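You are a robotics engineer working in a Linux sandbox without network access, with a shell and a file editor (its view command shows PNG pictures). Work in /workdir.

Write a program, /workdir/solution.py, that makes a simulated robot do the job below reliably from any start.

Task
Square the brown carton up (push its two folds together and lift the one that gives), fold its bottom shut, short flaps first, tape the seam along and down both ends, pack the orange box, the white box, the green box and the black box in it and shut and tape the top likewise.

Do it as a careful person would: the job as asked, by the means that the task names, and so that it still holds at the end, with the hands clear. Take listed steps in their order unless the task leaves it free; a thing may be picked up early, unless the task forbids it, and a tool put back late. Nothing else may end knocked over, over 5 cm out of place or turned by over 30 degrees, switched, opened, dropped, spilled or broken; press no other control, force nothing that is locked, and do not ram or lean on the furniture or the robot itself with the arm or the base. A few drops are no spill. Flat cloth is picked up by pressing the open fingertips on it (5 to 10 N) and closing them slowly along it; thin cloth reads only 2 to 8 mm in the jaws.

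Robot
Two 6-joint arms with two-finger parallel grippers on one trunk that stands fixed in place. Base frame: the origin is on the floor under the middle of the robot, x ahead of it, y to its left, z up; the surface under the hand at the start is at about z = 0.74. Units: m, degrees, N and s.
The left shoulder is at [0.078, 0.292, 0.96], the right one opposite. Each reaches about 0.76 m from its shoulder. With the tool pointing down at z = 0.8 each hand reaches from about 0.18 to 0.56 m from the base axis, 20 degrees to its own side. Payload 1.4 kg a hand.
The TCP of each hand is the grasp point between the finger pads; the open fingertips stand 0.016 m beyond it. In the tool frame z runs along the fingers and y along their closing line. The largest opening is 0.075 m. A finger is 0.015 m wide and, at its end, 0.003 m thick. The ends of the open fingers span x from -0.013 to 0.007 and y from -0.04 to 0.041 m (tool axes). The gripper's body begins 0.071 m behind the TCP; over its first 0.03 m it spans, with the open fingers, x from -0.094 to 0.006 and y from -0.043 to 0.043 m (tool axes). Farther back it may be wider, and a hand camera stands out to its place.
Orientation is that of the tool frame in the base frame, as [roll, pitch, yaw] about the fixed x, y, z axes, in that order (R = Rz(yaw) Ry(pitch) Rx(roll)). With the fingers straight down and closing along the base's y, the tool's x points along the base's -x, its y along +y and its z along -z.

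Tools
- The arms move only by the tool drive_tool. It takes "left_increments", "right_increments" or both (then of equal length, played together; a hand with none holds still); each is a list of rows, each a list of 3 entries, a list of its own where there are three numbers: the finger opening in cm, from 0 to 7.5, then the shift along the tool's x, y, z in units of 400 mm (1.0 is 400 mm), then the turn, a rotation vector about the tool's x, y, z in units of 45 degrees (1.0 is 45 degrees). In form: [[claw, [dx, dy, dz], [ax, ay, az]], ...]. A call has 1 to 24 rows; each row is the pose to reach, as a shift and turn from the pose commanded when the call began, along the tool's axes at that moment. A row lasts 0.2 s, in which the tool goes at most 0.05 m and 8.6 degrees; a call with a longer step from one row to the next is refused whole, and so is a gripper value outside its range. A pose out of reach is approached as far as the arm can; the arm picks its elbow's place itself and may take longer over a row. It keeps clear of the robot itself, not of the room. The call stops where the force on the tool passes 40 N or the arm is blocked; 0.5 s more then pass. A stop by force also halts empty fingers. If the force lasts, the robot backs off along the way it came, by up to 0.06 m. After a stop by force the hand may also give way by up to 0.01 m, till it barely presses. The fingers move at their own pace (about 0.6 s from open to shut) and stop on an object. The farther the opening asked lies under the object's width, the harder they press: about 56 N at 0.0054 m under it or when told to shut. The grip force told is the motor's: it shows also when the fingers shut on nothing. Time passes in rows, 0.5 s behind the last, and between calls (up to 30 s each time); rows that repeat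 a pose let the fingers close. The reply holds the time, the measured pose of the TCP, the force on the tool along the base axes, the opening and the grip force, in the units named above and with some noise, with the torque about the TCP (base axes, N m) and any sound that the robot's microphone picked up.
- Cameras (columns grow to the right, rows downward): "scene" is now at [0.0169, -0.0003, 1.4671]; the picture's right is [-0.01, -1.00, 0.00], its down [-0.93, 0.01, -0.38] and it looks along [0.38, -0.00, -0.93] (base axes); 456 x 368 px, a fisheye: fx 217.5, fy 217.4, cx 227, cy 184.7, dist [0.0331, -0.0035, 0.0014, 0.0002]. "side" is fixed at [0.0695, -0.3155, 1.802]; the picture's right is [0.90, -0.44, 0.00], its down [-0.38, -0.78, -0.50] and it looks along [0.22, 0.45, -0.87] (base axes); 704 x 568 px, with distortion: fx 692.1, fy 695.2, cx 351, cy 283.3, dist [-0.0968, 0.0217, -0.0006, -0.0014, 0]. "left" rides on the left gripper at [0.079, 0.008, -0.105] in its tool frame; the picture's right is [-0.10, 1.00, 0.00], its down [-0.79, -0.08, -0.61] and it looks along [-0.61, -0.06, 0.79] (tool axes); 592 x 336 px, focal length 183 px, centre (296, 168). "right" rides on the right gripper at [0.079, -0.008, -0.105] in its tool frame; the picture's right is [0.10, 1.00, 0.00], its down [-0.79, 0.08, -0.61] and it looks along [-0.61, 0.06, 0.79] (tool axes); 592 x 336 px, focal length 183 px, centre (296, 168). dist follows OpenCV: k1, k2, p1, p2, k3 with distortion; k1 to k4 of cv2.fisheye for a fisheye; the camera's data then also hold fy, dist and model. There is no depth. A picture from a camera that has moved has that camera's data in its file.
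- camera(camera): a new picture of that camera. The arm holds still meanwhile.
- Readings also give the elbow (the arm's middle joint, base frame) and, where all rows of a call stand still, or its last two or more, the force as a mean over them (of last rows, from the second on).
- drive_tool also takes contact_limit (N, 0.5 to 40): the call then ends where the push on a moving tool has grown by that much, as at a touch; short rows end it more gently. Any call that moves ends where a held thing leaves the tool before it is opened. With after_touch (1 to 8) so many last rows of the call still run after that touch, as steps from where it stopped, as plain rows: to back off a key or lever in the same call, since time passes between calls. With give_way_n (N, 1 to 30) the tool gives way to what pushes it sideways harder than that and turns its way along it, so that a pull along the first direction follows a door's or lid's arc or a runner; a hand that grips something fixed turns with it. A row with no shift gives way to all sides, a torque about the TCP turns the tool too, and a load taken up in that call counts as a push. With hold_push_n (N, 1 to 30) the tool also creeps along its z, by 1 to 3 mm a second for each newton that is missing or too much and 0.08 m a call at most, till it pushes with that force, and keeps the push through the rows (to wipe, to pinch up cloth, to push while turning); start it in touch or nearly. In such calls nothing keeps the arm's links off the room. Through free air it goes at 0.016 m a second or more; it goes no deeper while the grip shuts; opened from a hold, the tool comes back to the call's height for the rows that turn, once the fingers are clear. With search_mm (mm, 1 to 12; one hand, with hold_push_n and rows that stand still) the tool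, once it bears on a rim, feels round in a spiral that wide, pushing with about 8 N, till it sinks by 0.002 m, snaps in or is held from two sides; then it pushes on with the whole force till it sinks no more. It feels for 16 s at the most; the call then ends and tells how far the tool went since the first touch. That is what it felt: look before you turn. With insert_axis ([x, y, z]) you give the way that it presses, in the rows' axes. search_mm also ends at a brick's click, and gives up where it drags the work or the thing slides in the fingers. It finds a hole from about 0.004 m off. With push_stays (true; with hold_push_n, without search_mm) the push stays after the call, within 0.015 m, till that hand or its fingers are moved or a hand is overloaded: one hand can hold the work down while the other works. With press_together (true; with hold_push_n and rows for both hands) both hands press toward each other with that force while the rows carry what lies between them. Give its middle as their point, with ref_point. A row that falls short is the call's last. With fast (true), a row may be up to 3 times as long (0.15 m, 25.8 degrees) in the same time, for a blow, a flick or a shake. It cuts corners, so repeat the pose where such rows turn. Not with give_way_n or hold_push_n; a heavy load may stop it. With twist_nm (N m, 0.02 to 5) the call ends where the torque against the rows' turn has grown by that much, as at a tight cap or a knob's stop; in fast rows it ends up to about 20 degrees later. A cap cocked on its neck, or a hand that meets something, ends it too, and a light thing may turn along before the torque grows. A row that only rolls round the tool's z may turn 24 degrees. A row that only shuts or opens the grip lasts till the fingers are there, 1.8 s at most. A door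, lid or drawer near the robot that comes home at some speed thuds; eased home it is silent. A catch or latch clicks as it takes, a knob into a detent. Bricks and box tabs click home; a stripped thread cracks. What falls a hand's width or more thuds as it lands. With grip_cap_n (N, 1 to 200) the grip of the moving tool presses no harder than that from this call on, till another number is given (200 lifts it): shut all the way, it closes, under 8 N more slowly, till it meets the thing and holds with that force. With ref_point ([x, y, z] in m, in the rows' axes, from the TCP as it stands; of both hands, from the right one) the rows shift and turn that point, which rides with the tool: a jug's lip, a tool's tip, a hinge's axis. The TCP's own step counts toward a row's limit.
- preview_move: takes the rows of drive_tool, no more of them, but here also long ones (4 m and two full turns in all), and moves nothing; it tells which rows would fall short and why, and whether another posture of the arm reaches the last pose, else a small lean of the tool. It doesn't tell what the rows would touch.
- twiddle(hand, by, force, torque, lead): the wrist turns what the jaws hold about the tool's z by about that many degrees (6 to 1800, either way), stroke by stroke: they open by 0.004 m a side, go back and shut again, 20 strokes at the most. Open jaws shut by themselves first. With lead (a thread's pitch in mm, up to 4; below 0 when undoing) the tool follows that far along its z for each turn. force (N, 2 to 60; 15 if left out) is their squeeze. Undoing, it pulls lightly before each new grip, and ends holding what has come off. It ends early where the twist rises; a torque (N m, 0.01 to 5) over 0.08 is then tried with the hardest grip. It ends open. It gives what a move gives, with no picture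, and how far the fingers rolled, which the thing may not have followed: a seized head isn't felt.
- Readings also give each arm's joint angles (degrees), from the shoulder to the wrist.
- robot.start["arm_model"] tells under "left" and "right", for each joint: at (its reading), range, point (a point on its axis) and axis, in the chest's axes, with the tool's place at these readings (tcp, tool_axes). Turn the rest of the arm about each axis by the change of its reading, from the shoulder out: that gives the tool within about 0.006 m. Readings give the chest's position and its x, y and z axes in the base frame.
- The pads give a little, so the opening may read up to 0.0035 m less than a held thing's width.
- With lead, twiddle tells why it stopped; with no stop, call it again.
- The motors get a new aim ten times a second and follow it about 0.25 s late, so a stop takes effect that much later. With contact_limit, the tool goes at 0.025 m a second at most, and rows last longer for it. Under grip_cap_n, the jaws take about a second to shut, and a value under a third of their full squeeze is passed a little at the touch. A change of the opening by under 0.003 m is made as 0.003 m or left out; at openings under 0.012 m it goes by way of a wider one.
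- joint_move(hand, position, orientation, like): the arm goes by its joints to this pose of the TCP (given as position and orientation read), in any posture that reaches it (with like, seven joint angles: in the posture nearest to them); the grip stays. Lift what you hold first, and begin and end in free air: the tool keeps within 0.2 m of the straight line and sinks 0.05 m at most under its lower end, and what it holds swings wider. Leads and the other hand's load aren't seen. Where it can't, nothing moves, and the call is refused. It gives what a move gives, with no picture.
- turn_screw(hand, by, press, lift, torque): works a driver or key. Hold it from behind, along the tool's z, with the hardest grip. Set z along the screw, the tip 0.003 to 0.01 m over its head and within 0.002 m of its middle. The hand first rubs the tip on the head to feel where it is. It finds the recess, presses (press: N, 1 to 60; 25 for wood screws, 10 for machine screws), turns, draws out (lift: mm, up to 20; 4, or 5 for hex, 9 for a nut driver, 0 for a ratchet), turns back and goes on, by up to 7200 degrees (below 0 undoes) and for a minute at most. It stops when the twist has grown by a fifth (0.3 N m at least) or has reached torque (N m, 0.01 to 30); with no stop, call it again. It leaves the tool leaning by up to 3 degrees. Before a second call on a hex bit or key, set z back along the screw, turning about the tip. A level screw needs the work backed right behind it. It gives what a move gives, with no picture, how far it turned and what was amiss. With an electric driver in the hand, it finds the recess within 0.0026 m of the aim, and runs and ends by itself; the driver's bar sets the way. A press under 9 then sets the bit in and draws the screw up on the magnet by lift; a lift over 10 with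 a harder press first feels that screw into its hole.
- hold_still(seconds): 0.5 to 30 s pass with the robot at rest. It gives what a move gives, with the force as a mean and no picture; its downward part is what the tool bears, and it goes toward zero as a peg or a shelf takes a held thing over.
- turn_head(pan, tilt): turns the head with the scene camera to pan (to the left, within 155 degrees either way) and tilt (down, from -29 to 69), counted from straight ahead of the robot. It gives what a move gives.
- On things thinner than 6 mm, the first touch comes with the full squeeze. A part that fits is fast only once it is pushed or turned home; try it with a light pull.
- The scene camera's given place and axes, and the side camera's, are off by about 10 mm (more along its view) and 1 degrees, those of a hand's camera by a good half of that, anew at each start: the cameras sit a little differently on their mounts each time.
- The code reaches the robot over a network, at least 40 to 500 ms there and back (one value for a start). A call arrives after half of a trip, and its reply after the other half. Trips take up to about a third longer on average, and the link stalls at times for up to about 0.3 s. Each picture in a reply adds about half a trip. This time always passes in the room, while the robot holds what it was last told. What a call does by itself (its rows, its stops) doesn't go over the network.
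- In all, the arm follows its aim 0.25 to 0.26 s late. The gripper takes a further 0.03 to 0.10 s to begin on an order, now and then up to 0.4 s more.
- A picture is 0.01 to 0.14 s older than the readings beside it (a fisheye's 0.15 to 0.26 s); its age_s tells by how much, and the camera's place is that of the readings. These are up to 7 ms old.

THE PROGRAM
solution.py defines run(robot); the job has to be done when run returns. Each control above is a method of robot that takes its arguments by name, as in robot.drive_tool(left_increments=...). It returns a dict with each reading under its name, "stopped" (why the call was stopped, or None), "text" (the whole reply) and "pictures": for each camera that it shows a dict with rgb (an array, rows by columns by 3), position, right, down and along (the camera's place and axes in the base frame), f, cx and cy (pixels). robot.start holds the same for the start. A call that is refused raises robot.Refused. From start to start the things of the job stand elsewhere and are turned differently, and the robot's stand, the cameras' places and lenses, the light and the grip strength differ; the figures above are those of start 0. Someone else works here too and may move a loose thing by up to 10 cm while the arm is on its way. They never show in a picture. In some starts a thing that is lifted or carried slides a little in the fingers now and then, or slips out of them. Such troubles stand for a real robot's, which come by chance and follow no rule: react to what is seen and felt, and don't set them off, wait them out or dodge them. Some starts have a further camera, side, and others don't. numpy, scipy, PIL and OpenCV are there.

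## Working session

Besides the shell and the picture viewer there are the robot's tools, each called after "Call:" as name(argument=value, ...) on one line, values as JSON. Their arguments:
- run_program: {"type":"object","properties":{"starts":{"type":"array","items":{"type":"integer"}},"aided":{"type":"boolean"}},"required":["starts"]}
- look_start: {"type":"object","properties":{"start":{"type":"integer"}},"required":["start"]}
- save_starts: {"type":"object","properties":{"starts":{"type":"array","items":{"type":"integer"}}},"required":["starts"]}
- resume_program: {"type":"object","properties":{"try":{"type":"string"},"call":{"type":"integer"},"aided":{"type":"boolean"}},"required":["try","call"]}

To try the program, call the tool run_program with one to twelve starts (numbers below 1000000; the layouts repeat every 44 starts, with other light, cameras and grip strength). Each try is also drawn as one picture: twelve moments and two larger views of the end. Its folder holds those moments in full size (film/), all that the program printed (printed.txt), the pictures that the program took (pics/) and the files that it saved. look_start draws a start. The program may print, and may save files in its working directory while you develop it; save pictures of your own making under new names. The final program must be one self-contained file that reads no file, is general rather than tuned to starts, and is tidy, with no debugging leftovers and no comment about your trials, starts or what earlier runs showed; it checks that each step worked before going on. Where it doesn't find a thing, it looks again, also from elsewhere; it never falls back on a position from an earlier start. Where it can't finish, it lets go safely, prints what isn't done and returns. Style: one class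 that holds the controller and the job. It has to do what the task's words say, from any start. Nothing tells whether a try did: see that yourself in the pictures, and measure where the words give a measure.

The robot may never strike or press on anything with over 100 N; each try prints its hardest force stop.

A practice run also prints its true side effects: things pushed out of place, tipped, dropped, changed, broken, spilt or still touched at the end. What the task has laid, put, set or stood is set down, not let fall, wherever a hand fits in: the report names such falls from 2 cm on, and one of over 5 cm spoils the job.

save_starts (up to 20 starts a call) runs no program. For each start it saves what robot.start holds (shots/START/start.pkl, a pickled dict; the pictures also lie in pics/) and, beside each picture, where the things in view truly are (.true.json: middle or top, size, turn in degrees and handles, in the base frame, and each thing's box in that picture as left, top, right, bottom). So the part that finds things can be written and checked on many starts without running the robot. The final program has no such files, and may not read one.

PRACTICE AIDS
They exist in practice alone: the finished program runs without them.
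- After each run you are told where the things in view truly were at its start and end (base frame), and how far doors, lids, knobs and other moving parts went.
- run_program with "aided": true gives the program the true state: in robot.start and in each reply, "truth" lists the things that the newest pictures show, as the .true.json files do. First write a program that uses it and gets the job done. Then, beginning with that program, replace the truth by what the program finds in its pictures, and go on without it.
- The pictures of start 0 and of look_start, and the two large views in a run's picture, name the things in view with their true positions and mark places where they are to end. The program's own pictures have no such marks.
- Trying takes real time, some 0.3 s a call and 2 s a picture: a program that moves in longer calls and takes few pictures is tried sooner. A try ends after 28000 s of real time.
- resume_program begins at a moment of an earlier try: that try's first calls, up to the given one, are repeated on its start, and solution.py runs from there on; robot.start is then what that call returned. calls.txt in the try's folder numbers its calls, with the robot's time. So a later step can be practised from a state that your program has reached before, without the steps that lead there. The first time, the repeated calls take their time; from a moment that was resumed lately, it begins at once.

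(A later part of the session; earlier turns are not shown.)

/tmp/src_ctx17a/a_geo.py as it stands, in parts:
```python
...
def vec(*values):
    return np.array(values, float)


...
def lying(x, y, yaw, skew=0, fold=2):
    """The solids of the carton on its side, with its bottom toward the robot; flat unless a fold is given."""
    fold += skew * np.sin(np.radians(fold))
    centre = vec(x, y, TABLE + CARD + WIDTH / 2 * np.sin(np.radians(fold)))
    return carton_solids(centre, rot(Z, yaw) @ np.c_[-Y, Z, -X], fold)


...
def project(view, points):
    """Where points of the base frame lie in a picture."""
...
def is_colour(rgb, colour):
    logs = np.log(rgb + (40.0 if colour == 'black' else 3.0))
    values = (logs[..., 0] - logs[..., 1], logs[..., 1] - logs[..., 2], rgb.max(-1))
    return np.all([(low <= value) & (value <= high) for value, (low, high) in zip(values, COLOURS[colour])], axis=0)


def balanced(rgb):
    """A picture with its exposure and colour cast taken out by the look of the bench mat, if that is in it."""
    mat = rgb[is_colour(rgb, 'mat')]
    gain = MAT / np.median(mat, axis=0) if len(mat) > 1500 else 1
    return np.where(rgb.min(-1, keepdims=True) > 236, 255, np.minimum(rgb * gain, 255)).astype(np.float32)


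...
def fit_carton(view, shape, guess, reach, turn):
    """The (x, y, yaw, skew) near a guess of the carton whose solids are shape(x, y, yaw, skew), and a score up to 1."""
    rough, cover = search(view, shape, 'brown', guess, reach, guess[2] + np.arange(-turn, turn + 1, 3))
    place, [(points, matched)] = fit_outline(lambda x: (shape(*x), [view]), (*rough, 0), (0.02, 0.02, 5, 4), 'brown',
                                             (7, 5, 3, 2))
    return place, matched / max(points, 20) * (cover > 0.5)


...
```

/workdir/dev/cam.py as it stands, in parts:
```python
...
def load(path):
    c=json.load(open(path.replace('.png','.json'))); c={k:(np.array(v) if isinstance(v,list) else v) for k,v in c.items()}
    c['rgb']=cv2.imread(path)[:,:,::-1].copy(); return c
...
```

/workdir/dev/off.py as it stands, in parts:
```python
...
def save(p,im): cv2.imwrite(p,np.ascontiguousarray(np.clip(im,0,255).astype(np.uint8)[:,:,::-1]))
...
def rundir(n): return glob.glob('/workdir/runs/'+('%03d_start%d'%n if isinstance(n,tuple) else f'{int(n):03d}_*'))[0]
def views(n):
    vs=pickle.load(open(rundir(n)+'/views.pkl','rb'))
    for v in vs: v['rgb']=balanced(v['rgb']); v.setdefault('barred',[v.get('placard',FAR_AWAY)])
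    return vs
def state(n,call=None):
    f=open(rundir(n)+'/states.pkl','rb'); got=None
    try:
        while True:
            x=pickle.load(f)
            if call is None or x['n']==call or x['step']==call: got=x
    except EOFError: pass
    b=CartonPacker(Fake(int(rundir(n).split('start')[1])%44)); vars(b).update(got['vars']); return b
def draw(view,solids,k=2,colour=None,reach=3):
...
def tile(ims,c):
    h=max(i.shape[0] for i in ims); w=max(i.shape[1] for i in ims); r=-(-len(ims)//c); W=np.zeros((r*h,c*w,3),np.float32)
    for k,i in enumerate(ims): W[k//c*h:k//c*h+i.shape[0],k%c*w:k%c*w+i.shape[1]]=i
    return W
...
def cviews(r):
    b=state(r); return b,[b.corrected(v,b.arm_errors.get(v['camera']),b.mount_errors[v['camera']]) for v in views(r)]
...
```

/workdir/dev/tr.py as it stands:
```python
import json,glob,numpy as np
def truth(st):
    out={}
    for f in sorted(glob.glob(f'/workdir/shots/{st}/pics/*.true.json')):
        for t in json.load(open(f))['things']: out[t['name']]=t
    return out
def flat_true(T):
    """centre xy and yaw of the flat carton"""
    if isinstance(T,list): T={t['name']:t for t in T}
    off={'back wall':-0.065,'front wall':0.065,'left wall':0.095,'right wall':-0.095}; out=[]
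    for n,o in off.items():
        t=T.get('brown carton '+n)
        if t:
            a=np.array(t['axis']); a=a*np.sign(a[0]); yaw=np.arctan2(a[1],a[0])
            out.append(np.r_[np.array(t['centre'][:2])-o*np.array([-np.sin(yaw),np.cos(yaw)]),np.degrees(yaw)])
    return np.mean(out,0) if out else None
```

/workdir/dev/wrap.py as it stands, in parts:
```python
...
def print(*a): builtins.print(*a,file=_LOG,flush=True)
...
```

```bash
cd /workdir; cat src/d_makeup.py
```

```text
    # ---- Squaring the carton up and standing it on end ----

    def at_fold(self, hand, flat, inset, height, force=(0, 0), lean=25, along=0, roll=0):
        """The aim for shut fingers at their side of the flat carton; the force is given inward and upward."""
        frame, side = rot(Z, flat[2]), SIDE[hand]
        point = vec(*flat[:2], self.floor[hand] + height) + frame @ (along, side * (HALF_FLAT - inset), 0)
        return self.poke(hand, point, facing(hand, lean, 0, flat[2], roll),
                         frame @ (0, -side * force[0], force[1]), tip_on)

    def sole(self, hand):
        """The height of the lowest corner of the shut fingers."""
        position, axes = self.pose(hand)
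        return position[2] - tip_on(0 * Z, axes)[0][2]

    def flank(self, flat, heights, **style):
        """Sets the shut fingers down beside the folds, feels for the table and takes them to some heights over it."""
        def beside(gap, height=None):
            return {hand: self.at_fold(hand, flat, -gap, height or heights[hand], **style) for hand in HANDS}
        self.floor = dict.fromkeys(HANDS, TABLE)
        self.swing(**beside(0.018, 0.1))
        self.move(**beside(0.018, 0.04), hold=1)
        self.confirm_carton()
        self.settle(**beside(0.018, 0.016), tries=1)
        self.move(**beside(0.018, -0.008), step=0.004, hold=2)
        touched = {hand: self.sole(hand) + 0.001 for hand in HANDS}
        self.floor = dict(touched)
        for gap in (0.018, 0.013, 0.009, 0.006):
            self.move(**beside(gap), hold=1)
            errors = {hand: touched[hand] + heights[hand] - self.sole(hand) for hand in HANDS}
            self.floor = {hand: self.floor[hand] + 0.7 * errors[hand] for hand in HANDS}

    def shift_flat(self, flat, goal):
        """Slides the flat carton to another (x, y, yaw) between the fingertips."""
        nearest = flat[0] - HALF_FLAT * abs(np.sin(np.radians(flat[2])))
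        style = dict(lean=15, along=0.085 if nearest < 0.29 else 0)

        def stage(place, inset, force, height=0.002):
            return {hand: self.at_fold(hand, place, inset, height, (force, 0), **style) for hand in HANDS}
        self.flank(flat, dict.fromkeys(HANDS, 0.002), **style)
        self.follow([stage(flat, 0, 2), stage(flat, 0, 7)], step=0.004, hold=1)
        self.follow([stage(place, 0, 7) for place in np.linspace(flat, goal, 7)[1:]], step=0.012, hold=1)
        self.follow([stage(goal, 0, 0), stage(goal, -0.012, 0, 0.004)], step=0.006)
        self.follow([stage(goal, -0.02, 0, 0.1)])

    def open_flat(self, flat):
        """Pushes the folds together and leads the right one up, over and back to square."""
        def left(force, lean=25):
            return self.at_fold(LEFT, flat, -0.003, 0.002, (force, -0.15 * force), lean)

        def right(angle, force):
            cos, sin = np.cos(np.radians(angle)), np.sin(np.radians(angle))
            out = np.interp(angle, (30, 90, 145), (WIDTH, 0.118, 0.108))
            if angle < 90:
                return self.at_fold(RIGHT, flat, WIDTH * (1 - cos), 0.002 + WIDTH * (sin - 1) + out,
                                    (force, force * WIDTH * sin / (LENGTH + WIDTH * cos)))
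            return self.at_fold(RIGHT, flat, WIDTH - 0.002 - out * cos, 0.002 + out * sin, (force * sin, force * cos))

        def lifted(force, height=0.035):
            return self.at_fold(RIGHT, flat, -0.002, height, (force, force * (height - 0.005) / 0.32))

        self.flank(flat, {LEFT: 0.002, RIGHT: 0.005})
        self.move([left(1), left(8)], [lifted(1, 0.005), lifted(8, 0.005)], step=0.006, hold=1)
        with contextlib.suppress(Stopped):
            for forces in ((8, 12), (16, 20), (23, 27)):
                self.move([left(force) for force in forces], [lifted(force) for force in forces], step=0.008, hold=2)
        arc = ((17, 12, 25), (22, 8, 25), (35, 6, 28), (45, 4, 31), (60, 3, 35))
        self.follow([{LEFT: left(force, lean), RIGHT: right(angle, force)} for angle, force, lean in arc], step=0.01, hold=1)
        if np.linalg.norm(self.tip(LEFT) - self.tip(RIGHT)) > 0.305:
            self.move(left(4), [right(angle, 4) for angle in (40, 20, 3)], step=0.01)
            raise Failure('the carton did not open')
        self.move([left(3, 40)], [right(angle, 3) for angle in (75, 90, 100, 110)], step=0.01, hold=1)
        self.move([self.at_fold(LEFT, flat, -0.05, 0.05, lean=40), self.at_fold(LEFT, flat, -0.09, 0.2)], step=0.03)
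        for angle in (120, 128, 133, 137, 141):
            self.move(right=right(angle, 3), step=0.008, hold=2)
            if angle > 130 and np.linalg.norm(self.force(RIGHT)) > 12:
                break
        self.wait(20)
        self.move(right=[self.at_fold(RIGHT, flat, WIDTH - 0.002 - 0.097 * np.cos(angle), 0.002 + 0.097 * np.sin(angle))
                         for angle in np.radians(range(135, 69, -13))], step=0.01)
        self.move(right=self.at_fold(RIGHT, flat, 0.06, 0.2))

    def square_up(self):
        """Brings the flat carton to the middle, clear of the gun, and opens it into a tube."""
        for _ in range(3):
            flat = self.find_flat()
            goal = vec(np.clip(flat[0], 0.35, 0.43), self.gun_place[1] - 0.375, 0)
            if np.all(np.abs(flat - goal) < (0.02, 0.025, 8)):
                self.open_flat(flat)
                self.park(*HANDS)
                self.find_tube()
                self.flat = None
                return
            self.shift_flat(flat, goal)
            self.park(*HANDS)
        raise Failure('the flat carton could not be brought to the middle')

    def find_tube(self):
        """The (x, y, yaw) of the opened carton, which either lies on its side or stands on its flaps."""
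        return self.seek_carton('opened carton', [functools.partial(lying, fold=90), on_flaps],
                                ((*self.spot[:2], 0), 0.14, 36), ((*self.spot[:2], 0), 0.24, 90))

    def find_carton(self, stance, *states):
        """The (centre, axes) of the carton standing on_flaps or upright, with its upper flaps in one of some states."""
        shapes = [functools.partial(stance, upper=flaps) for flaps in states]
        x, y, yaw = self.seek_carton('standing carton', shapes, (self.spot, 0.14, 36), (self.spot, 0.24, 90))
        return frame_of(self.solids, yaw)

    def place_carton(self, stance, *states):
        """The same, after bringing the carton to its spot if it stands too far off that."""
        for _ in range(4):
            centre, frame = self.find_carton(stance, *states)
            place = vec(*centre[:2], bearing(frame[:, 0]))
            if np.all(np.abs(place - self.spot) < (0.022, 0.022, 6)):
                return centre, frame
            crosswise = vec(0, 0, 90 * round((place[2] - 8) / 90))
            self.slide_carton(place - crosswise, self.spot - crosswise, LENGTH if crosswise.any() else WIDTH,
                              centre[2] - TABLE + 0.025)
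        raise Failure('the carton could not be brought to its spot')

    def slide_carton(self, start, goal, width, height):
        """Takes the carton by two opposite walls from one (x, y, yaw) toward another, just clear of the mat."""
        start, goal = vec(*start, width), vec(*goal[:2], np.clip(goal[2], -45, 61), width)
        along = np.clip(0.35 - start[0] + width / 2 * abs(np.sin(np.radians(start[2]))), 0, 0.03)
        self.pinch(start, along, height)
        self.follow([self.at_walls(place, along, height + 0.012, force=5) for place in np.linspace(start, goal, 5)]
                    + [self.at_walls(goal, along, height - 0.002, force=5)], step=0.008, hold=1)
        self.unpinch(goal)

    def flap_hold(self, yaw, tilt):
        """The right hand's axes on the right long flap of a carton whose seam has some yaw."""
        return facing(RIGHT, 20, tilt, yaw - 90, -90)

    def stand_up(self):
        """Lifts the lying tube by its upper bottom flap, so that it hangs bottom up, and stands it on its spot."""
        (x, y, yaw), spot = self.find_tube(), self.spot
        if self.shape is on_flaps:
            return
        if not 0.33 < x < 0.47 or yaw > 15:
            self.slide_carton((x, y, yaw), (0.39, spot[1], 0), LENGTH, 0.07)
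            x, y, yaw = self.find_tube()
        frame = rot(Z, yaw)
        grasp = vec(x, y, TABLE + 0.006 + WIDTH) + frame @ (0.025 - HINGES[0] - FLAP, -0.01, 0)
        axes = self.flap_hold(yaw + 90, 50)
        before = grasp - 0.03 * axes[:, 2]
        self.swing(right=(before + 0.07 * Z, axes, OPEN))
        self.move(right=(before, axes), step=0.02, hold=1)
        self.confirm_carton()
        self.move(right=(grasp, axes), step=0.02, hold=1)
        rise = frame @ (0.01, 0, 0.034)
        self.move(right=[(grasp + rise * share, axes, OPEN * (1 - share)) for share in np.arange(1, 7) / 6], hold=3)
        if self.opening(RIGHT) < 0.002:
            raise Failure('the flap was missed')
        start, end = (grasp + rise) * (1, 1, 0), vec(*spot[:2], 0) + rot(Z, spot[2]) @ (0.012, -WIDTH / 2 - 0.003, 0)
        way = ((0, 0, 0.965, 45), (0.15, 0, 1.0, 30), (0.45, 0.2, 1.005, 12), (0.85, 0.7, 0.99, -3), (1, 1, 0.975, -9))
        self.move(right=[(start + (end - start) * share + height * Z, self.flap_hold(np.interp(turn, (0, 1), (yaw + 90, spot[2])), tilt))
                         for share, turn, height, tilt in way], step=0.02, hold=1)
        self.move(right=(end + 0.954 * Z, self.flap_hold(spot[2], -9)), step=0.004, hold=2)
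        self.grip(RIGHT, 4)
        self.move(right=self.shifted(RIGHT, -0.07 * self.aim[RIGHT][1][:, 2]))
        self.park(RIGHT)
        self.find_carton(on_flaps, ALL_UP)

    def at_walls(self, walls, x, z, gap=0, force=0, twists=(0, 0)):
        """The aims for both hands' shut fingers on two opposite walls, given by their (x, y, yaw, distance)."""
        frame = rot(Z, walls[2])
        return {hand: self.poke(hand, vec(*walls[:2], TABLE) + frame @ (x, side * (walls[3] / 2 + 0.008 + gap), z),
                                rot(frame[:, 1], twist) @ facing(hand, 42, 15, np.clip(walls[2], -20, 30) + 20 * side),
                                frame @ (0, -side * force, 0.06 * force))
                for (hand, side), twist in zip(SIDE.items(), twists)}

    def pinch(self, walls, x, z):
        """Takes the carton between the fingertips, some way along its walls and over the table."""
        self.swing(**self.at_walls(walls, x, 0.2, 0.04))
        self.move(**self.at_walls(walls, x, z, 0.025), hold=1)
        self.confirm_carton()
        self.settle(**self.at_walls(walls, x, z, 0.008))
        self.follow([self.at_walls(walls, x, z, force=force) for force in (1, 5)], step=0.004, hold=1)

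    def unpinch(self, walls):
        x, _, z = ((self.tip(LEFT) + self.tip(RIGHT)) / 2 - (*walls[:2], TABLE)) @ rot(Z, walls[2])
        self.follow([self.at_walls(walls, x, z + rise, gap, force) for rise, gap, force in
                     ((-0.001, 0, 1), (0, 0.012, 0), (0.02, 0.04, 0))], step=0.008)
        self.follow([self.at_walls(walls, x, 0.22, 0.05)])
        self.park(*HANDS)

    def find_stance(self):
        """Tells how the carton with its taped bottom stands: on_flaps, on_end or upright."""
        def find(view):
            (place, score), (_, on_end_score) = (fit_carton(view, stance, self.spot, 0.18, 36) for stance in (upright, on_end))
            if max(score, on_end_score) < 0.7:
                return None
            if on_end_score > score - 0.15:
                return on_end
            return on_flaps if tape_cover(view, frame_of(on_flaps(*place), place[2]), SEAM) > 0.6 else upright
        return self.seek('standing carton', find)

    def roll_over(self, stance):
        """Pinches the long walls off centre, lifts till the carton swings round, and rolls it onto its bottom."""
        back, inward, half = 0.024, 0.034, LENGTH / 2 + CARD
        radius = np.hypot(half + back, inward + HINGES[0] + CARD / 2)
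        x, z = (-back, HINGES[0] + FLAP - inward) if stance is on_flaps else (-inward, half + back)
        centre, frame = self.find_carton(stance, SHUT if stance is on_flaps else ALL_UP)
        start, walls = vec(*centre[:2], bearing(frame[:, 0]), WIDTH), vec(*self.spot + 0.012 * X, WIDTH)
        self.pinch(start, x, z)
        for share in (0.35, 0.65, 1):
            self.follow([self.at_walls(start, x + 0.02 * share, z + (radius + 0.035 - z) * share, force=5)], step=0.01, hold=1)
        # Twisting the fingertips against each other frees the carton from their friction.
        self.follow([self.at_walls(walls, -half - 0.005, radius + 0.035, force=5, twists=twists)
                     for twists in ((0, 0), (-12, 24), (24, -12), (24, 24))], step=0.015, hold=8)

        def rolled(angles):
            return [self.at_walls(walls, radius * np.sin(np.radians(angle)) - half, radius * np.cos(np.radians(angle)),
                                  force=5, twists=[np.interp(angle, (20, 45), (24, 0))] * 2) for angle in angles]
        self.follow([self.at_walls(walls, -half - 0.005, radius + 0.01, force=5, twists=(24, 24)),
                     *rolled(range(15, 44, 7))], step=0.008)
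        with contextlib.suppress(Stopped):
            self.follow(rolled(range(48, 69, 5)), step=0.003, contact_limit=10)
        self.unpinch(walls)

    def turn_over(self):
        if (stance := self.find_stance()) is not upright:
            self.roll_over(stance)
            if self.find_stance() is not upright:
                raise Failure('the carton did not turn over')

    # ---- Flaps ----

    def at_flap(self, hand, carton, wall, angle, axes, force=0, out=0.05, off=0.003, along=0, across=0):
        """The aim for a fingertip that presses on the outside of an upper flap, folded in by an angle."""
        centre, frame = carton
        normal = frame @ rot(Z, 90 * wall) @ -Y
        hinge = centre + normal * ((WIDTH, LENGTH)[wall % 2] + CARD) / 2 + HINGES[wall] * Z
        fold = rot(np.cross(Z, normal), -angle)
        point = hinge + fold @ (out * Z + off * normal) + along * frame[:, wall % 2]
        return self.poke(hand, point, axes, across * frame[:, 1] - force * fold @ normal)

    def at_short_flap(self, hand, carton, angle, force=0, out=None, **where):
        """The left hand works on the far short flap and the right one on the near one, their pushes head on."""
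        wall, leans, roll = (1, (25, 15, -2), 0) if hand == LEFT else (3, (28, 18, 1), -10)
        axes = facing(hand, np.interp(angle, (100, 135, 165), leans), 12.5, bearing(-carton[1][:, 1]), roll)
        out = out or np.interp(angle, (100, 135), (0.05, 0.04))
        return self.at_flap(hand, carton, wall, angle, axes, force, out, along=0.02, **where)

    def at_long_flap(self, hand, carton, angle, force=0, out=0.048, off=0.004, **where):
        wall, tilt, skew = (2, np.interp(angle, (10, 60), (15, 6)), 0) if hand == LEFT else (0, 15, -10)
        axes = facing(hand, np.interp(angle, (10, 90), (65, 42)), tilt, bearing(carton[1][:, 0]) + skew)
        return self.at_flap(hand, carton, wall, angle, axes, force, out, off, 0.008, **where)

    def push_short_flaps(self, stage, seconds):
        """Folds both short flaps at once through stage(angle, force), and holds them at the end."""
        self.swing(**stage(0, out=0.11, off=0.035))
        self.move(**stage(0, off=0.02), hold=1)
        self.confirm_carton()
        self.settle(**stage(0, off=0.009))
        self.follow([stage(angle, np.interp(angle, (0, 25, 120, 165), (0, 2.5, 2.5, 4.5))) for angle in range(0, 166, 15)],
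                    step=0.007, hold=1)
        self.wait(seconds)

    def true_up(self):
        """Pushes the standing tube's sharp corners together till it is square; tells where it then stands."""
        def stage(gap, z=0.01):
            return {hand: self.poke(hand, centre + frame @ (side * (LENGTH / 2 + CARD + gap), -side * across, z),
                                    facing(hand, 32, 12, bearing(-frame[:, 1]), -35 * (hand == RIGHT)), -0.5 * side * frame[:, 0],
                                    functools.partial(tip_on, normal=side * frame[:, 0])) for hand, side in SIDE.items()}
        for depth in (0.003, 0.005, 0.007, 0.009):
            centre, frame = self.place_carton(on_flaps, ALL_UP, HALF_IN, SHORT_IN)
            if abs(self.skew) < 4.5:
                return centre, frame
            across = 0.05 * np.sign(self.skew)
            self.swing(**stage(0.035, 0.15))
            self.move(**stage(0.025), hold=1)
            self.confirm_carton()
            self.settle(**stage(0.016))
            self.move(**stage(-depth), step=0.003, hold=1)
            self.follow([stage(0.025), stage(0.035, 0.15)], step=0.02)
            self.park(*HANDS)
        raise Failure('the carton stays out of square')

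    def fold_short_flaps(self):
        """Folds both short bottom flaps in, and far enough down that they stay level."""
        carton = self.true_up()

        def stage(*push, **where):
            return {hand: self.at_short_flap(hand, carton, *push, **where) for hand in HANDS}
        self.push_short_flaps(stage, 3)
        self.follow([stage(angle) for angle in range(150, 59, -15)], step=0.012)
        self.move(**stage(60, out=0.07, off=0.09))
        self.park(*HANDS)

    def reach_long_flaps(self, carton, *hands):
        def stage(**where):
            return {hand: self.at_long_flap(hand, carton, 0, **where) for hand in hands}
        self.swing(**stage(out=0.13, off=0.05))
        self.move(**stage(off=0.035), hold=1)
        if hands == HANDS:
            self.confirm_carton()
        self.settle(**stage(off=0.018), tolerance=0.002)

    def push_long_flap(self, hand, carton, steadying):
        """Folds a long flap flat; steadying(across) aims the other hand, which takes up the sideways push."""
        for group in (((-10, 0), (0, 1), (10, 4), (20, 6)), ((30, 6), (45, 5)), ((60, 5), (75, 5), (90, 5))):
            self.follow([{hand: self.at_long_flap(hand, carton, angle, force, 0.05),
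                          OTHER[hand]: steadying(force * np.cos(np.radians(angle)))} for angle, force in group],
                        step=0.006, hold=1)
            if np.linalg.norm(self.pose(hand)[0] - self.at_long_flap(hand, carton, group[-1][0], 0, 0.05)[0]) > 0.02:
                raise Failure('a long flap did not fold')

    def fold_long_flaps(self, carton, steadying, retreat):
        """Folds the left long flap while the right hand steadies the carton, holds it down, and folds the right one."""
        def holding(rise, across=0):
            return self.at_long_flap(LEFT, carton, 90, 12, 0.05, 0.004 + rise, across=-across)
        self.push_long_flap(LEFT, carton, steadying)
        rise = self.bear_down(LEFT, holding, 14)
        self.move(right=retreat, step=0.012)
        self.reach_long_flaps(carton, RIGHT)
        self.push_long_flap(RIGHT, carton, functools.partial(holding, rise))
        self.wait(8)
        self.follow([{hand: self.at_long_flap(hand, carton, angle) for hand in HANDS} for angle in (90, 75, 60, 45, 30)],
                    step=0.01)
        self.move(**{hand: self.at_long_flap(hand, carton, 30, out=0.09, off=0.05) for hand in HANDS})
        self.park(*HANDS)

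    def fold_bottom(self):
        self.fold_short_flaps()
        carton = self.place_carton(on_flaps, SHORT_IN)
        self.reach_long_flaps(carton, *HANDS)
        self.fold_long_flaps(carton, lambda across: self.at_long_flap(RIGHT, carton, 3.5 * across - 8, across, 0.038),
                             self.at_long_flap(RIGHT, carton, 0, off=0.035))

    def fold_top(self):
        """The boxes stop the near short flap from taking a set, so the right hand holds it down for the first long flap."""
        carton = self.place_carton(upright, ALL_UP, HALF_IN, (0, 95, 0, 60))
        far = functools.partial(self.at_short_flap, LEFT, carton)

        def near(angle, force=0, out=0.05, **where):
            tilt = np.interp(angle, (30, 90), (45, 32)) - np.interp(out, (0.05, 0.11), (0, 14))
            axes = facing(RIGHT, 0, tilt, bearing(carton[1][:, 0]) + 12)
            return self.at_flap(RIGHT, carton, 3, min(angle, 95), axes, force, out, along=-0.022, **where)

        def holding(rise, across=0):
            return near(95, 10, off=0.003 + rise, across=across)
        self.push_short_flaps(lambda *push, **where: {LEFT: far(*push, **where), RIGHT: near(*push, **where)}, 4)
        self.move([far(angle) for angle in range(150, 59, -15)], step=0.012)
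        self.move(far(60, out=0.07, off=0.09))
        rise = self.bear_down(RIGHT, holding, 16)
        self.reach_long_flaps(carton, LEFT)
        self.fold_long_flaps(carton, functools.partial(holding, rise),
                             [near(95), near(90, off=0.03), near(90, out=0.02, off=0.11)])
```

```bash
cd /workdir; cut -c1-190 runs/091_start210/log.txt | awk 'NR<75' ; echo ...; sed -n '/MARK over/,$p' runs/091_start210/log.txt | cut -c1-190 | head -40; for s in 243 203; do sed -n '1,/MARK calibrated/p' runs/091_start$s/log.txt | cut -c1-200; done
```

```text
   carton [0.464 0.111 0.954 0.108] 0.91 
   carton [0.464 0.111 0.953 0.102] 0.91 
   calib [2216 1638]
== MARK calibrated call 33 t=62
   carton [ 0.454  0.099  0.937 -0.21 ] 0.97 
== MARK stock call 37 t=62
   pick black left [28.     0.    -0.006  0.014] 0.046 True
   pick black right [0.    0.    0.    0.014] 0.046 True
   pick orange left [40.     8.     0.016  0.014] 0.0475 True
   pick orange right [0.    0.    0.    0.014] 0.0464 True
   pick white left [52.    16.     0.002  0.022] 0.0471 True
   unseen white right
   pick white right [0.    0.    0.    0.014] 0.0665 False
   unseen white right
   pick white right [0.    0.    0.    0.014] 0.0665 False
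   unseen white right
   pick white right [0.    0.    0.    0.014] 0.0665 False
   unseen white right
   pick white right [0.    0.    0.    0.014] 0.0665 False
   unseen white right
   pick white right [0.    0.    0.    0.014] 0.0665 False
   unseen white right
   pick white right [0.    0.    0.    0.014] 0.0665 False
   unseen white right
   pick white right [0.    0.    0.    0.014] 0.0665 False
   unseen white right
   pick white right [0.    0.    0.    0.014] 0.0665 False
   unseen white right
   pick white right [0.    0.    0.    0.014] 0.0665 False
   unseen white right
   pick white right [0.    0.    0.    0.014] 0.0665 False
   unseen white right
   pick white right [0.    0.    0.    0.014] 0.0665 False
   unseen white right
   pick white right [0.    0.    0.    0.014] 0.0665 False
   unseen white right
   pick white right [0.    0.    0.    0.014] 0.0665 False
   unseen white right
   pick white right [0.    0.    0.    0.014] 0.0665 False
   unseen white right
   pick white right [0.    0.    0.    0.014] 0.0665 False
   unseen white right
   pick white right [0.    0.    0.    0.014] 0.0665 False
   unseen white right
   pick white right [0.    0.    0.    0.014] 0.0665 False
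   unseen white right
   pick white right [0.    0.    0.    0.014] 0.0665 False
   pick white right [0.    0.    0.    0.014] 0.0464 True
#217 FAILED lined | the boxes could not be lined up | line_boxes_up
#217  l[0.177 0.525 0.997] F[1. 0. 0.] r[ 0.158 -0.525  0.994] F[ 0. -1.  1.]    
   pick green left [ 0.    16.     0.     0.014] 0.0479 True
   pick green right [0.    0.    0.    0.014] 0.0464 True
== MARK lined call 268 t=495
   carton [ 0.454  0.099  0.715 -0.127] 0.96 
   confirm [0. 0. 0.] [99 94]
   carton [ 0.431  0.067 -0.718 -0.13 ] 0.93 
   confirm [-0.  0. -0.] [99 93]
   carton [ 0.435  0.144 -1.283  1.809] 0.90 {'fold': 90}
   carton [ 0.375  0.114 -5.359  2.246] 0.00 
== MARK squared call 312 t=591
   carton [ 0.435  0.138 -1.058 -3.038] 0.60 {'fold': 90}
   carton [ 0.375  0.114 -4.84   1.823] 0.00 
   confirm [ 1. 11. -0.] [43 30]
#317 FAILED stood | the carton is not where it was | confirm_carton<stand_up
#317  l[0.18  0.523 0.995] F[1. 1. 1.] r[0.337 0.127 0.885] F[-0. -0.  1.] right wall=92 [0.432, 0.14, 0.742] -90.0 0
   carton [ 0.435  0.139 -0.814 -2.533] 0.58 {'fold': 90}
   carton [ 0.375  0.113 -4.65   1.447] 0.00 
   confirm [ 1.  9. -1.] [42 30]
#336 FAILED stood | the carton is not where it was | confirm_carton<stand_up
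#336  l[0.179 0.524 0.996] F[ 1. -0.  1.] r[0.336 0.127 0.886] F[0. 0. 1.] right wall=92 [0.432, 0.14, 0.742] -90.0 0
   carton [ 0.435  0.144 -1.187  1.815] 0.89 {'fold': 90}
   carton [ 0.374  0.114 -5.499  2.271] 0.00 
   confirm [0. 0. 0.] [38 34]
   carton [ 0.398 -0.022 27.32   0.13 ] 0.85 {'upper': (0, 0, 0, 0)}
...
== MARK over call 516 t=944
   carton [ 0.384 -0.037 24.691  3.867] 0.96 {'upper': (0, 0, 0, 0)}
   pick orange right [10.     0.     0.015  0.019] 0.0467 True
   confirm [ 0. -0.  0.] [70 69]
   confirm [ 0. -0. -0.] [71 67]
   in carton ('orange', [-57, -11, 7], 5, 0)
   in carton ('orange', [-63, -11, 7], 0, 0)
== MARK orange call 551 t=998
   carton [ 0.385 -0.036 25.184  4.119] 0.97 {'upper': (0, 0, 0, 0)}
   unseen white right
   pick white right [10.     0.     0.015  0.019] 0.0661 False
#555 FAILED white | the white box was missed | load_box<pack_box
#555  l[0.176 0.527 0.997] F[ 0. -0.  0.] r[ 0.376 -0.383  0.879] F[-2.  1. -1.] backB=90 leftB=90 [0.353, 0.02, 0.787] 26.0 90
   carton [ 0.385 -0.036 25.145  3.953] 0.97 {'upper': (0, 0, 0, 0)}
   unseen white right
   pick white right [10.     0.     0.015  0.019] 0.0661 False
#573 FAILED white | the white box was missed | load_box<pack_box
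#573  l[0.179 0.523 0.996] F[-0.  2.  1.] r[ 0.377 -0.385  0.879] F[-1.  1.  0.] backB=90 leftB=90 [0.353, 0.02, 0.787] 26.0 90
   carton [ 0.385 -0.036 25.19   3.972] 0.94 {'upper': (0, 0, 0, 0)}
   unseen white right
   pick white right [10.     0.     0.015  0.019] 0.0661 False
#591 FAILED white | the white box was missed | load_box<pack_box
#591  l[0.179 0.523 0.996] F[0. 1. 1.] r[ 0.376 -0.384  0.879] F[-1.  1. -0.] backB=90 leftB=90 [0.353, 0.02, 0.787] 26.0 90
   carton [ 0.385 -0.036 25.24   3.935] 0.96 {'upper': (0, 0, 0, 0)}
   unseen white right
   pick white right [10.     0.     0.015  0.019] 0.0661 False
#609 FAILED white | the white box was missed | load_box<pack_box
#609  l[0.179 0.524 0.995] F[0. 1. 1.] r[ 0.377 -0.384  0.88 ] F[-1.  0. -0.] backB=90 leftB=90 [0.353, 0.02, 0.787] 26.0 90
   carton [ 0.385 -0.036 25.239  3.895] 0.96 {'upper': (0, 0, 0, 0)}
   unseen white right
   pick white right [10.     0.     0.015  0.019] 0.0661 False
#627 FAILED white | the white box was missed | load_box<pack_box
#627  l[0.178 0.524 0.995] F[0. 1. 1.] r[ 0.376 -0.383  0.88 ] F[-2.  1. -0.] backB=90 leftB=90 [0.353, 0.02, 0.787] 26.0 90
   carton [ 0.385 -0.036 25.149  3.961] 0.97 {'upper': (0, 0, 0, 0)}
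   unseen white right
   pick white right [10.     0.     0.015  0.019] 0.0661 False
#645 FAILED white | the white box was missed | load_box<pack_box
#645  l[0.179 0.524 0.996] F[0. 1. 1.] r[ 0.378 -0.384  0.88 ] F[-1.  0.  1.] backB=90 leftB=90 [0.353, 0.02, 0.787] 26.0 90
Stopped, as the white box was missed. Not done: white, green, black, top, tape2, home.
   carton [  0.359  -0.072 -10.371   0.198] 0.34 
   carton [  0.355  -0.07  -10.311   0.203] 0.56 
   carton [  0.359  -0.072 -10.479   0.217] 0.36 
   carton [  0.355  -0.07  -10.36    0.203] 0.50 
   carton [  0.357  -0.073 -10.504   0.223] 0.39 
   carton [  0.353  -0.074 -12.202  -0.788] 0.98 
#46 FAILED calibrated | the flat carton was moved | calibrate
#46  l[0.166 0.528 1.   ] F[1. 1. 1.] r[ 0.166 -0.528  1.001] F[-0.  0.  0.]  [0.365, -0.002, 0.742] -100.0 0
   carton [  0.359  -0.072 -10.392   0.2  ] 0.36 
   carton [  0.355  -0.07  -10.307   0.197] 0.54 
   carton [  0.357  -0.073 -10.402   0.222] 0.38 
   carton [  0.353  -0.074 -12.242  -0.601] 0.94 
   carton [  0.359  -0.072 -10.394   0.21 ] 0.38 
   carton [  0.355  -0.07  -10.307   0.193] 0.50 
   carton [  0.357  -0.073 -10.442   0.218] 0.40 
   carton [  0.353  -0.075 -12.369  -0.849] 0.97 
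   calib [2359 2230]
== MARK calibrated call 113 t=208
   carton [ 0.418  0.073  4.119 -0.111] 0.53 
   carton [ 0.423  0.064  4.294 -0.203] 0.55 
   carton [ 0.42   0.079  4.311 -0.19 ] 0.44 
   carton [0.419 0.04  4.321 0.201] 0.73 
   carton [ 0.419  0.073  3.816 -0.179] 0.41 
   carton [ 0.423  0.064  4.295 -0.185] 0.55 
#46 FAILED calibrated | the flat carton was moved | calibrate
#46  l[0.167 0.528 1.   ] F[-0.  1. -0.] r[ 0.168 -0.527  0.998] F[ 0. -0. -1.]  [0.41, 0.129, 0.742] -86.0 0
   carton [ 0.418  0.073  3.952 -0.166] 0.42 
   carton [ 0.423  0.064  4.351 -0.193] 0.56 
   carton [ 0.418  0.073  3.858 -0.164] 0.43 
   carton [ 0.423  0.064  4.143 -0.21 ] 0.52 
   carton [ 0.42   0.077  4.367 -0.227] 0.42 
   carton [0.419 0.04  4.239 0.186] 0.74 
#106 FAILED calibrated | the flat carton was moved | calibrate
#106  l[0.167 0.528 1.   ] F[1. 2. 1.] r[ 0.167 -0.527  1.   ] F[ 0.  0. -0.]    
   carton [ 0.418  0.073  4.029 -0.155] 0.39 
   carton [ 0.423  0.065  4.167 -0.176] 0.61 
   carton [ 0.418  0.073  4.125 -0.155] 0.36 
   carton [ 0.423  0.064  4.092 -0.199] 0.56 
   calib [2440 2298]
== MARK calibrated call 161 t=324
```

```bash
cd /workdir; cat src/c_calib.py; sed -n '/^def facing/,/^def /p;/^def tip_on/,/^def /p' src/a_geo.py
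```

```text
    # ---- Calibration on the flat carton ----

    def find_flat(self):
        self.flat = self.seek_carton('flat carton', [lying], ((0.38, 0.03, 0), 0.26, 60))
        return self.flat

    def survey(self, hand, centre):
        """Pictures of a spot from one hand, in postures that differ in every joint."""
        views = []
        heading = bearing(centre - arm_base(hand))
        for lean, tilt, roll in ((30, 25, 40), (30, 25, -45), (10, 36, -60), (0, 14, 0), (-12, 25, -20),
                                 (0, 30, 70), (15, 38, 20)):
            axes = facing(hand, lean, tilt, heading, roll)
            position = centre + 0.02 * axes[:, 0]
            position += axes[:, 2] * (0.94 - position[2]) / axes[2, 2]
            position += max(0.165 - placed(hand_points(0.075), position, axes)[:, 0].min(), 0) * X
            if self.margin(hand, (position, axes)) > 2:
                with contextlib.suppress(Stopped):
                    self.swing(hold=3, **{hand: (position, axes)})
                views.append(self.look(hand))
        self.park(hand)
        return views

    def fingertips(self, view, mount_errors):
        """Where the ends of the open fingers should be in a picture from their hand."""
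        ends = placed(self.FINGER_ENDS, *forward(view['camera'], view['joints']))
        return project(self.corrected(view, np.zeros(11), mount_errors), ends)

    def find_fingertips(self, views):
        """Where one hand's pictures show the ends of its open fingers, which are dark in all of them."""
        brightest = np.max([view['rgb'].max(-1) for view in views], axis=0)
        found = []
        for column, row in self.fingertips(views[0], np.zeros(6)):
            columns, rows = np.meshgrid(np.arange(-22, 22, 0.25) + column, np.arange(-20, 30, 0.25) + row)
            patch = sample(brightest, np.dstack([columns, rows]))
            dark = patch < (np.percentile(patch, 3) + np.percentile(patch, 65)) / 2
            labels = cv2.connectedComponents(dark.astype(np.uint8))[1]
            finger = labels == np.bincount(labels[dark]).argmax()
            end = np.argsort(rows[finger], kind='stable')[:200]
            found.append((columns[finger][end].mean(), rows[finger][end].mean()))
        return np.array(found)

    def fit_errors(self, views, flat):
        """Finds the errors of both arms and all cameras from pictures of the flat carton."""
        own = {hand: [view for view in views if view['camera'] == hand] for hand in HANDS}
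        tips = {hand: self.find_fingertips(own[hand]) for hand in HANDS}

        def unpack(x):
            arms, mounts = {}, {'scene': x[3:9]}
            for hand, part in zip(HANDS, np.split(x[9:], 2)):
                # An arm's errors are known to cancel, more or less, at the tool in its resting posture.
                arms[hand], mounts[hand] = part[:11].copy(), part[11:]
                arms[hand][6:9] += (forward(hand, self.REST_POSTURE)[0] + part[6:9]
                                    - arm_with_errors(hand, self.REST_POSTURE, part)[0])
            return arms, mounts

        def build(x):
            arms, mounts = unpack(x)
            return lying(*x[:3]), [self.corrected(v, arms.get(v['camera']), mounts[v['camera']]) for v in views]

        def tip_misses(x):
            return np.ravel([self.fingertips(own[hand][0], unpack(x)[1][hand]) - tips[hand] for hand in HANDS]) / 0.6

        camera_spread = (0.004, 0.004, 0.008, 0.6, 0.6, 0.6)
        arm_spread = (0.6, 0.6, 0.6, 5, 1.5, 1.5, 0.005, 0.005, 0.005, 1, 1, *camera_spread)
        spread = (0.02, 0.02, 2, *np.multiply(camera_spread, 2), *arm_spread, *arm_spread)
        x, counts = fit_outline(build, np.r_[flat, np.zeros(40)], spread, 'brown', (30, 16, 8, 4, 2.5, 2), tip_misses)
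        if counts[:, 1].sum() < 0.6 * counts[:, 0].sum():
            raise Failure('the pictures of the flat carton do not agree')
        self.arm_errors, self.mount_errors = unpack(x)

    def calibrate(self):
        """Works out the errors of the arms and cameras from pictures of the flat carton."""
        self.robot.turn_head(pan=0, tilt=self.HEAD_TILT)
        self.park(*HANDS)
        flat = self.find_flat()
        views = [view for hand in HANDS for view in self.survey(hand, vec(*flat[:2], TABLE))]
        if np.any(np.abs(self.find_flat() - flat) > (0.002, 0.002, 1)):
            raise Failure('the flat carton was moved')
        self.fit_errors([self.look('scene')] + views, flat)

def facing(hand, lean=0, tilt=0, yaw=0, roll=0):
    """Fingers down, rolled, leant with the tips inward, tilted with the tips ahead, then yawed."""
    side = SIDE[hand]
    return rot(Z, yaw) @ rot(Y, -tilt) @ rot(X, -side * lean) @ rot(Z, side * roll) @ DOWN


def tip_at(point, axes):
def tip_on(point, axes, normal=Z):
    """The same for shut fingers whose corner is to touch a surface there."""
    return tip_at(point + np.abs(normal @ axes) @ (0.0075, 0.003, 0) * normal, axes)


def arm_base(hand):
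```

```bash
cd /workdir; cat > /tmp/v.py <<'E'
exec(open('/workdir/dev/off.py').read())
ims=[]
vs=views((91,210))
for v in [v for v in vs if v['camera']=='right' and v['why'][-1]=='pick_box' and (v['n']>550 or 100<v['n']<140)][:40:9]:
    print(v['n']); ims.append(draw(v,None,k=1))
    ims.append(np.dstack([is_colour(cv2.morphologyEx(v['rgb'],cv2.MORPH_CLOSE,np.ones((7,7)))*g,'white')*255. for g in (0.85,1,1.2)]))
raw=pickle.load(open(rundir((91,210))+'/views.pkl','rb'))
for v in raw:
    if v['n']==554: ims.append(v['rgb'])
save('/tmp/a.png',tile(ims,2))
ims=[]
for r in ((91,243),(91,203)):
    v=views(r)[0]; b=state(r,'stock')
    place,score=fit_carton(v,lying,(0.38,0.03,0),0.26,60); print(place,score,b.flat,b.mount_errors['scene'])
    ims.append(draw(v,lying(*place),k=4,colour='brown',reach=2)[400:1000,500:1300])
b,vs=cviews((91,210))
for v in vs:
    if v['n'] in (311,313):
        place,score=fit_carton(v,functools.partial(lying,fold=90),(*b.spot[:2],0),0.14,36); print(place,score)
        ims.append(draw(v,lying(*place,fold=90),k=4,colour='brown',reach=2)[300:900,400:1200])
save('/tmp/b.png',tile(ims,2))
E
python3 /tmp/v.py; sed -n '/^def fit_outline/,/^def level_grid/p' src/a_geo.py | head -60; sed -n '/^def find_edges/,/^def /p' src/a_geo.py
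```

```text
131
[  0.3594  -0.0716 -10.3677   0.1932] 0.3442622950819672 [  0.3531  -0.0668 -10.4506] [ 0.0003 -0.0005  0.0205 -0.6476 -0.251   0.4997]
[ 0.4183  0.0727  4.0544 -0.1635] 0.3697478991596639 [0.4171 0.065  4.038 ] [ 0.002   0.0009 -0.0334  0.0367  0.1586 -0.2769]
[ 0.4351  0.1387 -0.9125 -2.4817] 0.5977011494252874
def fit_outline(build, start, spread, colour, reaches, extra=lambda x: ()):
    """Fits the parameters of build(x) -> (solids, views) so that the silhouettes lie on the pictures' edges.

    Spread is how far each parameter may be off its start; extra(x) gives further, weighted residuals.
    Returns the parameters and, for each view, its number of silhouette points and of those on an edge.
    """
    start, spread = np.asarray(start, float), np.asarray(spread, float)
    change = np.zeros(len(start))
    for reach in reaches:
        solids, views = build(start + change * spread)
        marks, counts = [], []
        for view in views:
            weights, normals = outline(view, solids)
            pixels = project(view, weights @ np.concatenate(solids))
            offsets = find_edges(view, pixels, normals, colour, reach) if len(pixels) else np.zeros(0)
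            found = ~np.isnan(offsets)
            marks.append((weights[found], normals[found], (pixels + normals * offsets[:, None])[found]))
            counts.append((len(offsets), np.sum(np.abs(offsets[found]) < 1.2)))

        def misses(change):
            x = start + change * spread
            solids, views = build(x)
            corners = np.concatenate(solids)
            return np.concatenate([np.sum((project(view, weights @ corners) - edges) * normals, axis=1)
                                   for view, (weights, normals, edges) in zip(views, marks)] + [extra(x)])

        miss = misses(change)
        slopes = np.array([(misses(change + 0.01 * e) - miss) / 0.01 for e in np.eye(len(start))]).T
        step, edge_count = np.zeros(len(start)), sum(len(mark[0]) for mark in marks)
        for tolerance in np.geomspace(reach, max(0.5, reach / 8), 5):
            trust = 0.5 / (1 + ((miss + slopes @ step) / tolerance) ** 2)
            trust[edge_count:] = 1
            step = -np.linalg.solve(slopes.T * trust @ slopes + np.eye(len(start)), slopes.T * trust @ miss + change)
        change += step
    return start + change * spread, np.array(counts)


def level_grid(x, y, height, half, cell):
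def find_edges(view, pixels, normals, colour, reach):
    """How far along each normal a region of some colour ends; NaN where it doesn't within reach."""
    steps = np.arange(-reach - 4, reach + 4.1, 0.5)
    probes = pixels[:, None] + normals[:, None] * steps[:, None]
    strips = sample(view['rgb'], probes)
    fall = -gaussian_filter1d(strips @ COLOURS[colour][3], 1.6, axis=1, order=1)
    inside = is_colour(strips, colour)
    clear = sample(view['clear'], probes) > 0
    ends = (np.roll(inside, 4, 1) | np.roll(inside, 7, 1)) & ~np.roll(inside, -7, 1) & np.roll(clear, -4, 1)
    peaks = (fall >= np.roll(fall, 1, 1)) & (fall >= np.roll(fall, -1, 1)) & (fall > 2.5) & (np.abs(steps) <= reach)
    score = fall * (ends & peaks) / (1 + (steps / reach) ** 2)
    rows, best = np.arange(len(pixels)), score.argmax(1)
    before, at, after = (fall[rows, best + k] for k in (-1, 0, 1))
    offsets = steps[best] + 0.25 * (after - before) / np.maximum(2 * at - before - after, 1e-6)
    return np.where(score[rows, best] > 0, offsets, np.nan)


def fit_outline(build, start, spread, colour, reaches, extra=lambda x: ()):
```

View /tmp/a.png

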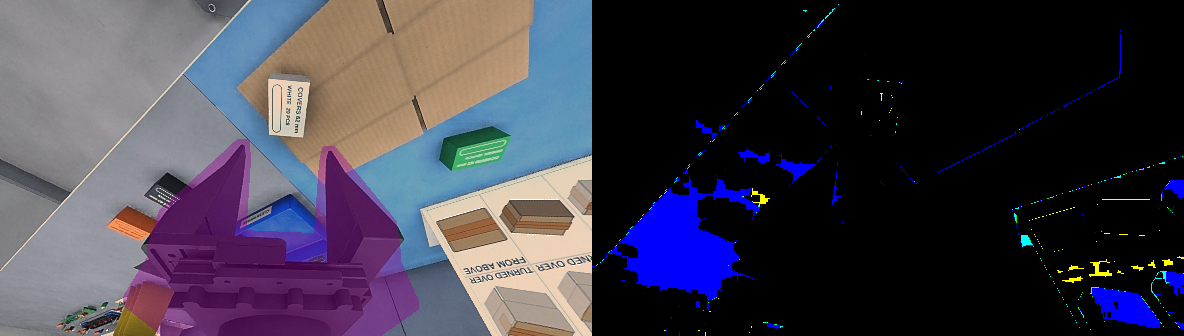

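View /tmp/b.png

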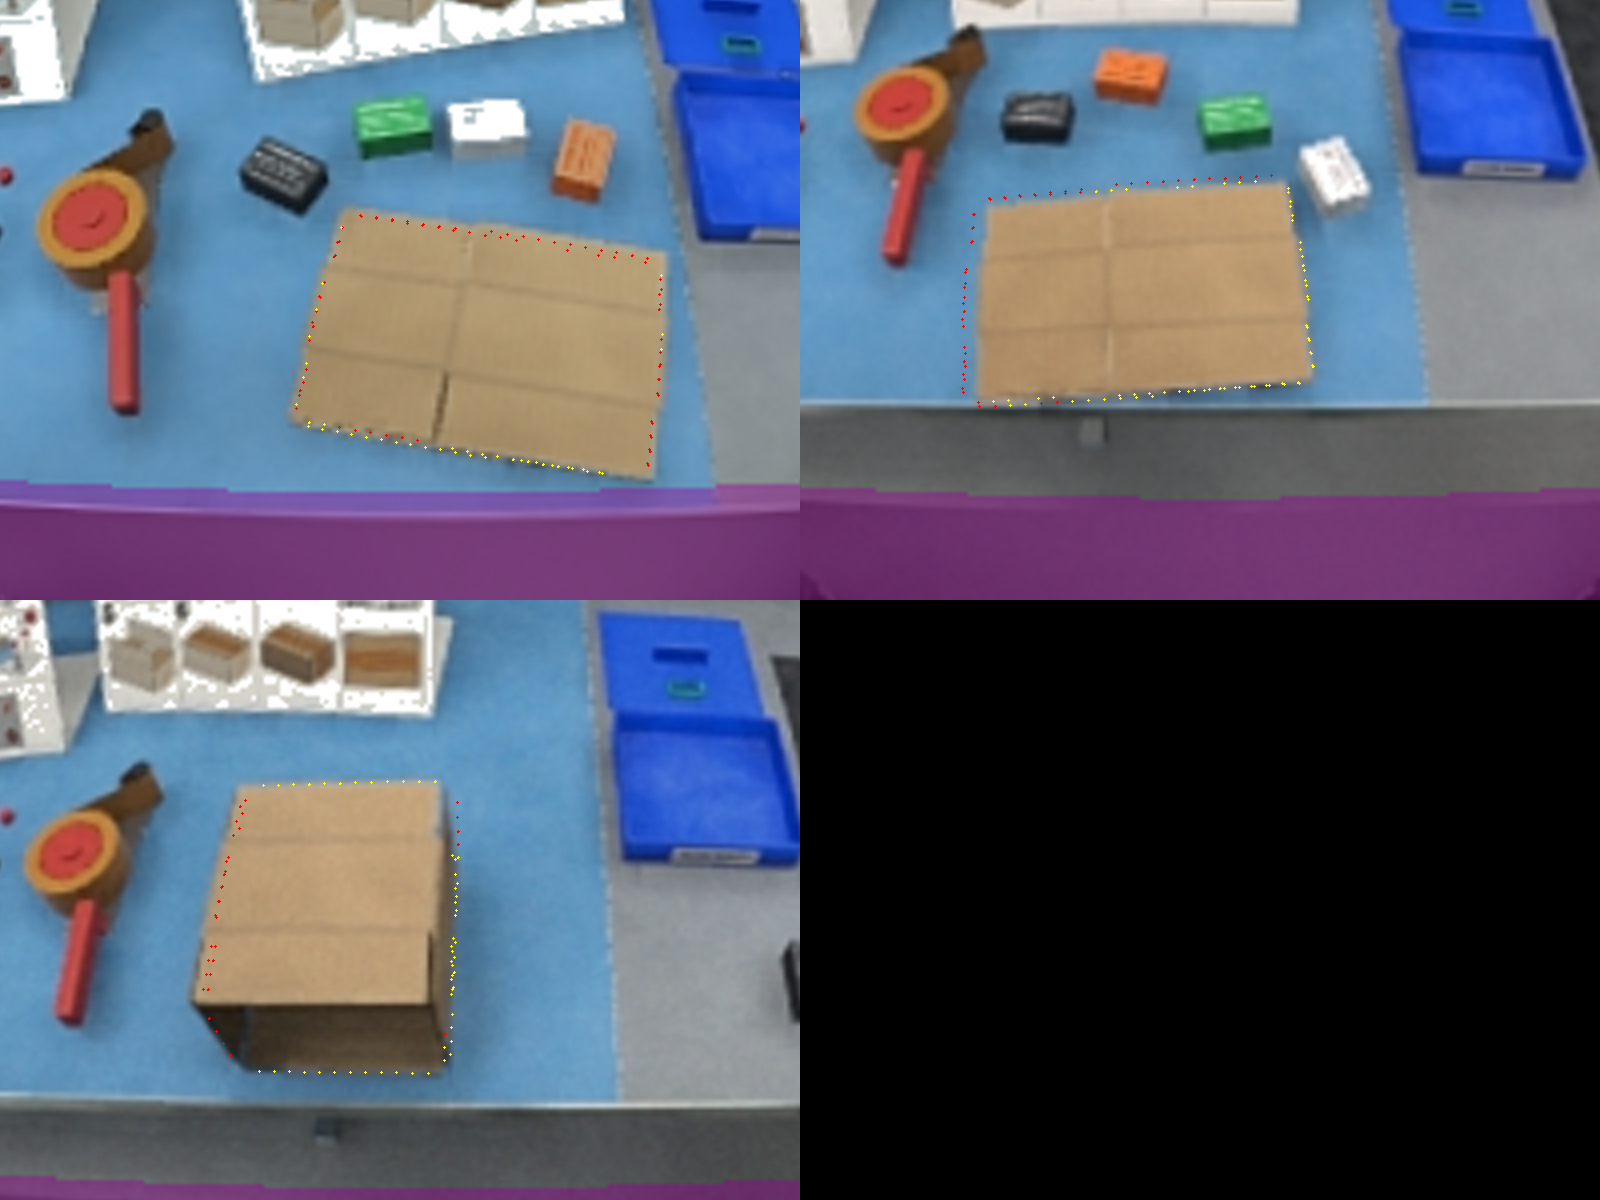

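```bash
cd /workdir; cat > /tmp/v.py <<'E'
exec(open('/workdir/dev/off.py').read())
raw=pickle.load(open(rundir((91,210))+'/views.pkl','rb'))
ims=[]
for v in raw:
    if v['camera']=='right' and v['why'][-1]=='pick_box' and (v['n']>545 and v['n']<560 or 125<v['n']<135) or v['n']==552:
        m=is_colour(v['rgb'],'mat'); print(v['n'],v['camera'],m.sum(),np.median(v['rgb'][m],0))
        t=v['truth']['white box']['centre']; px=project(v,vec(*t[:2],t[2]+0.017)).astype(int); 
        pl=cv2.morphologyEx(v['rgb'],cv2.MORPH_CLOSE,np.ones((7,7)));print(pl[px[1],px[0]], balanced(pl)[px[1],px[0]])
        ims+=[v['rgb'],np.dstack([m*255.]*3)]
save('/tmp/a.png',tile(ims,2))
E
python3 /tmp/v.py
```

```text
131 right 32534 [ 91. 150. 186.]
[237 218 187] [232.0105 209.3378 184.    ]
552 scene 15604 [ 93. 145. 184.]
[255 255 255] [255. 255. 255.]
555 right 103983 [122. 176. 208.]
[213 255 255] [161.0488 207.7247 223.4286]
```

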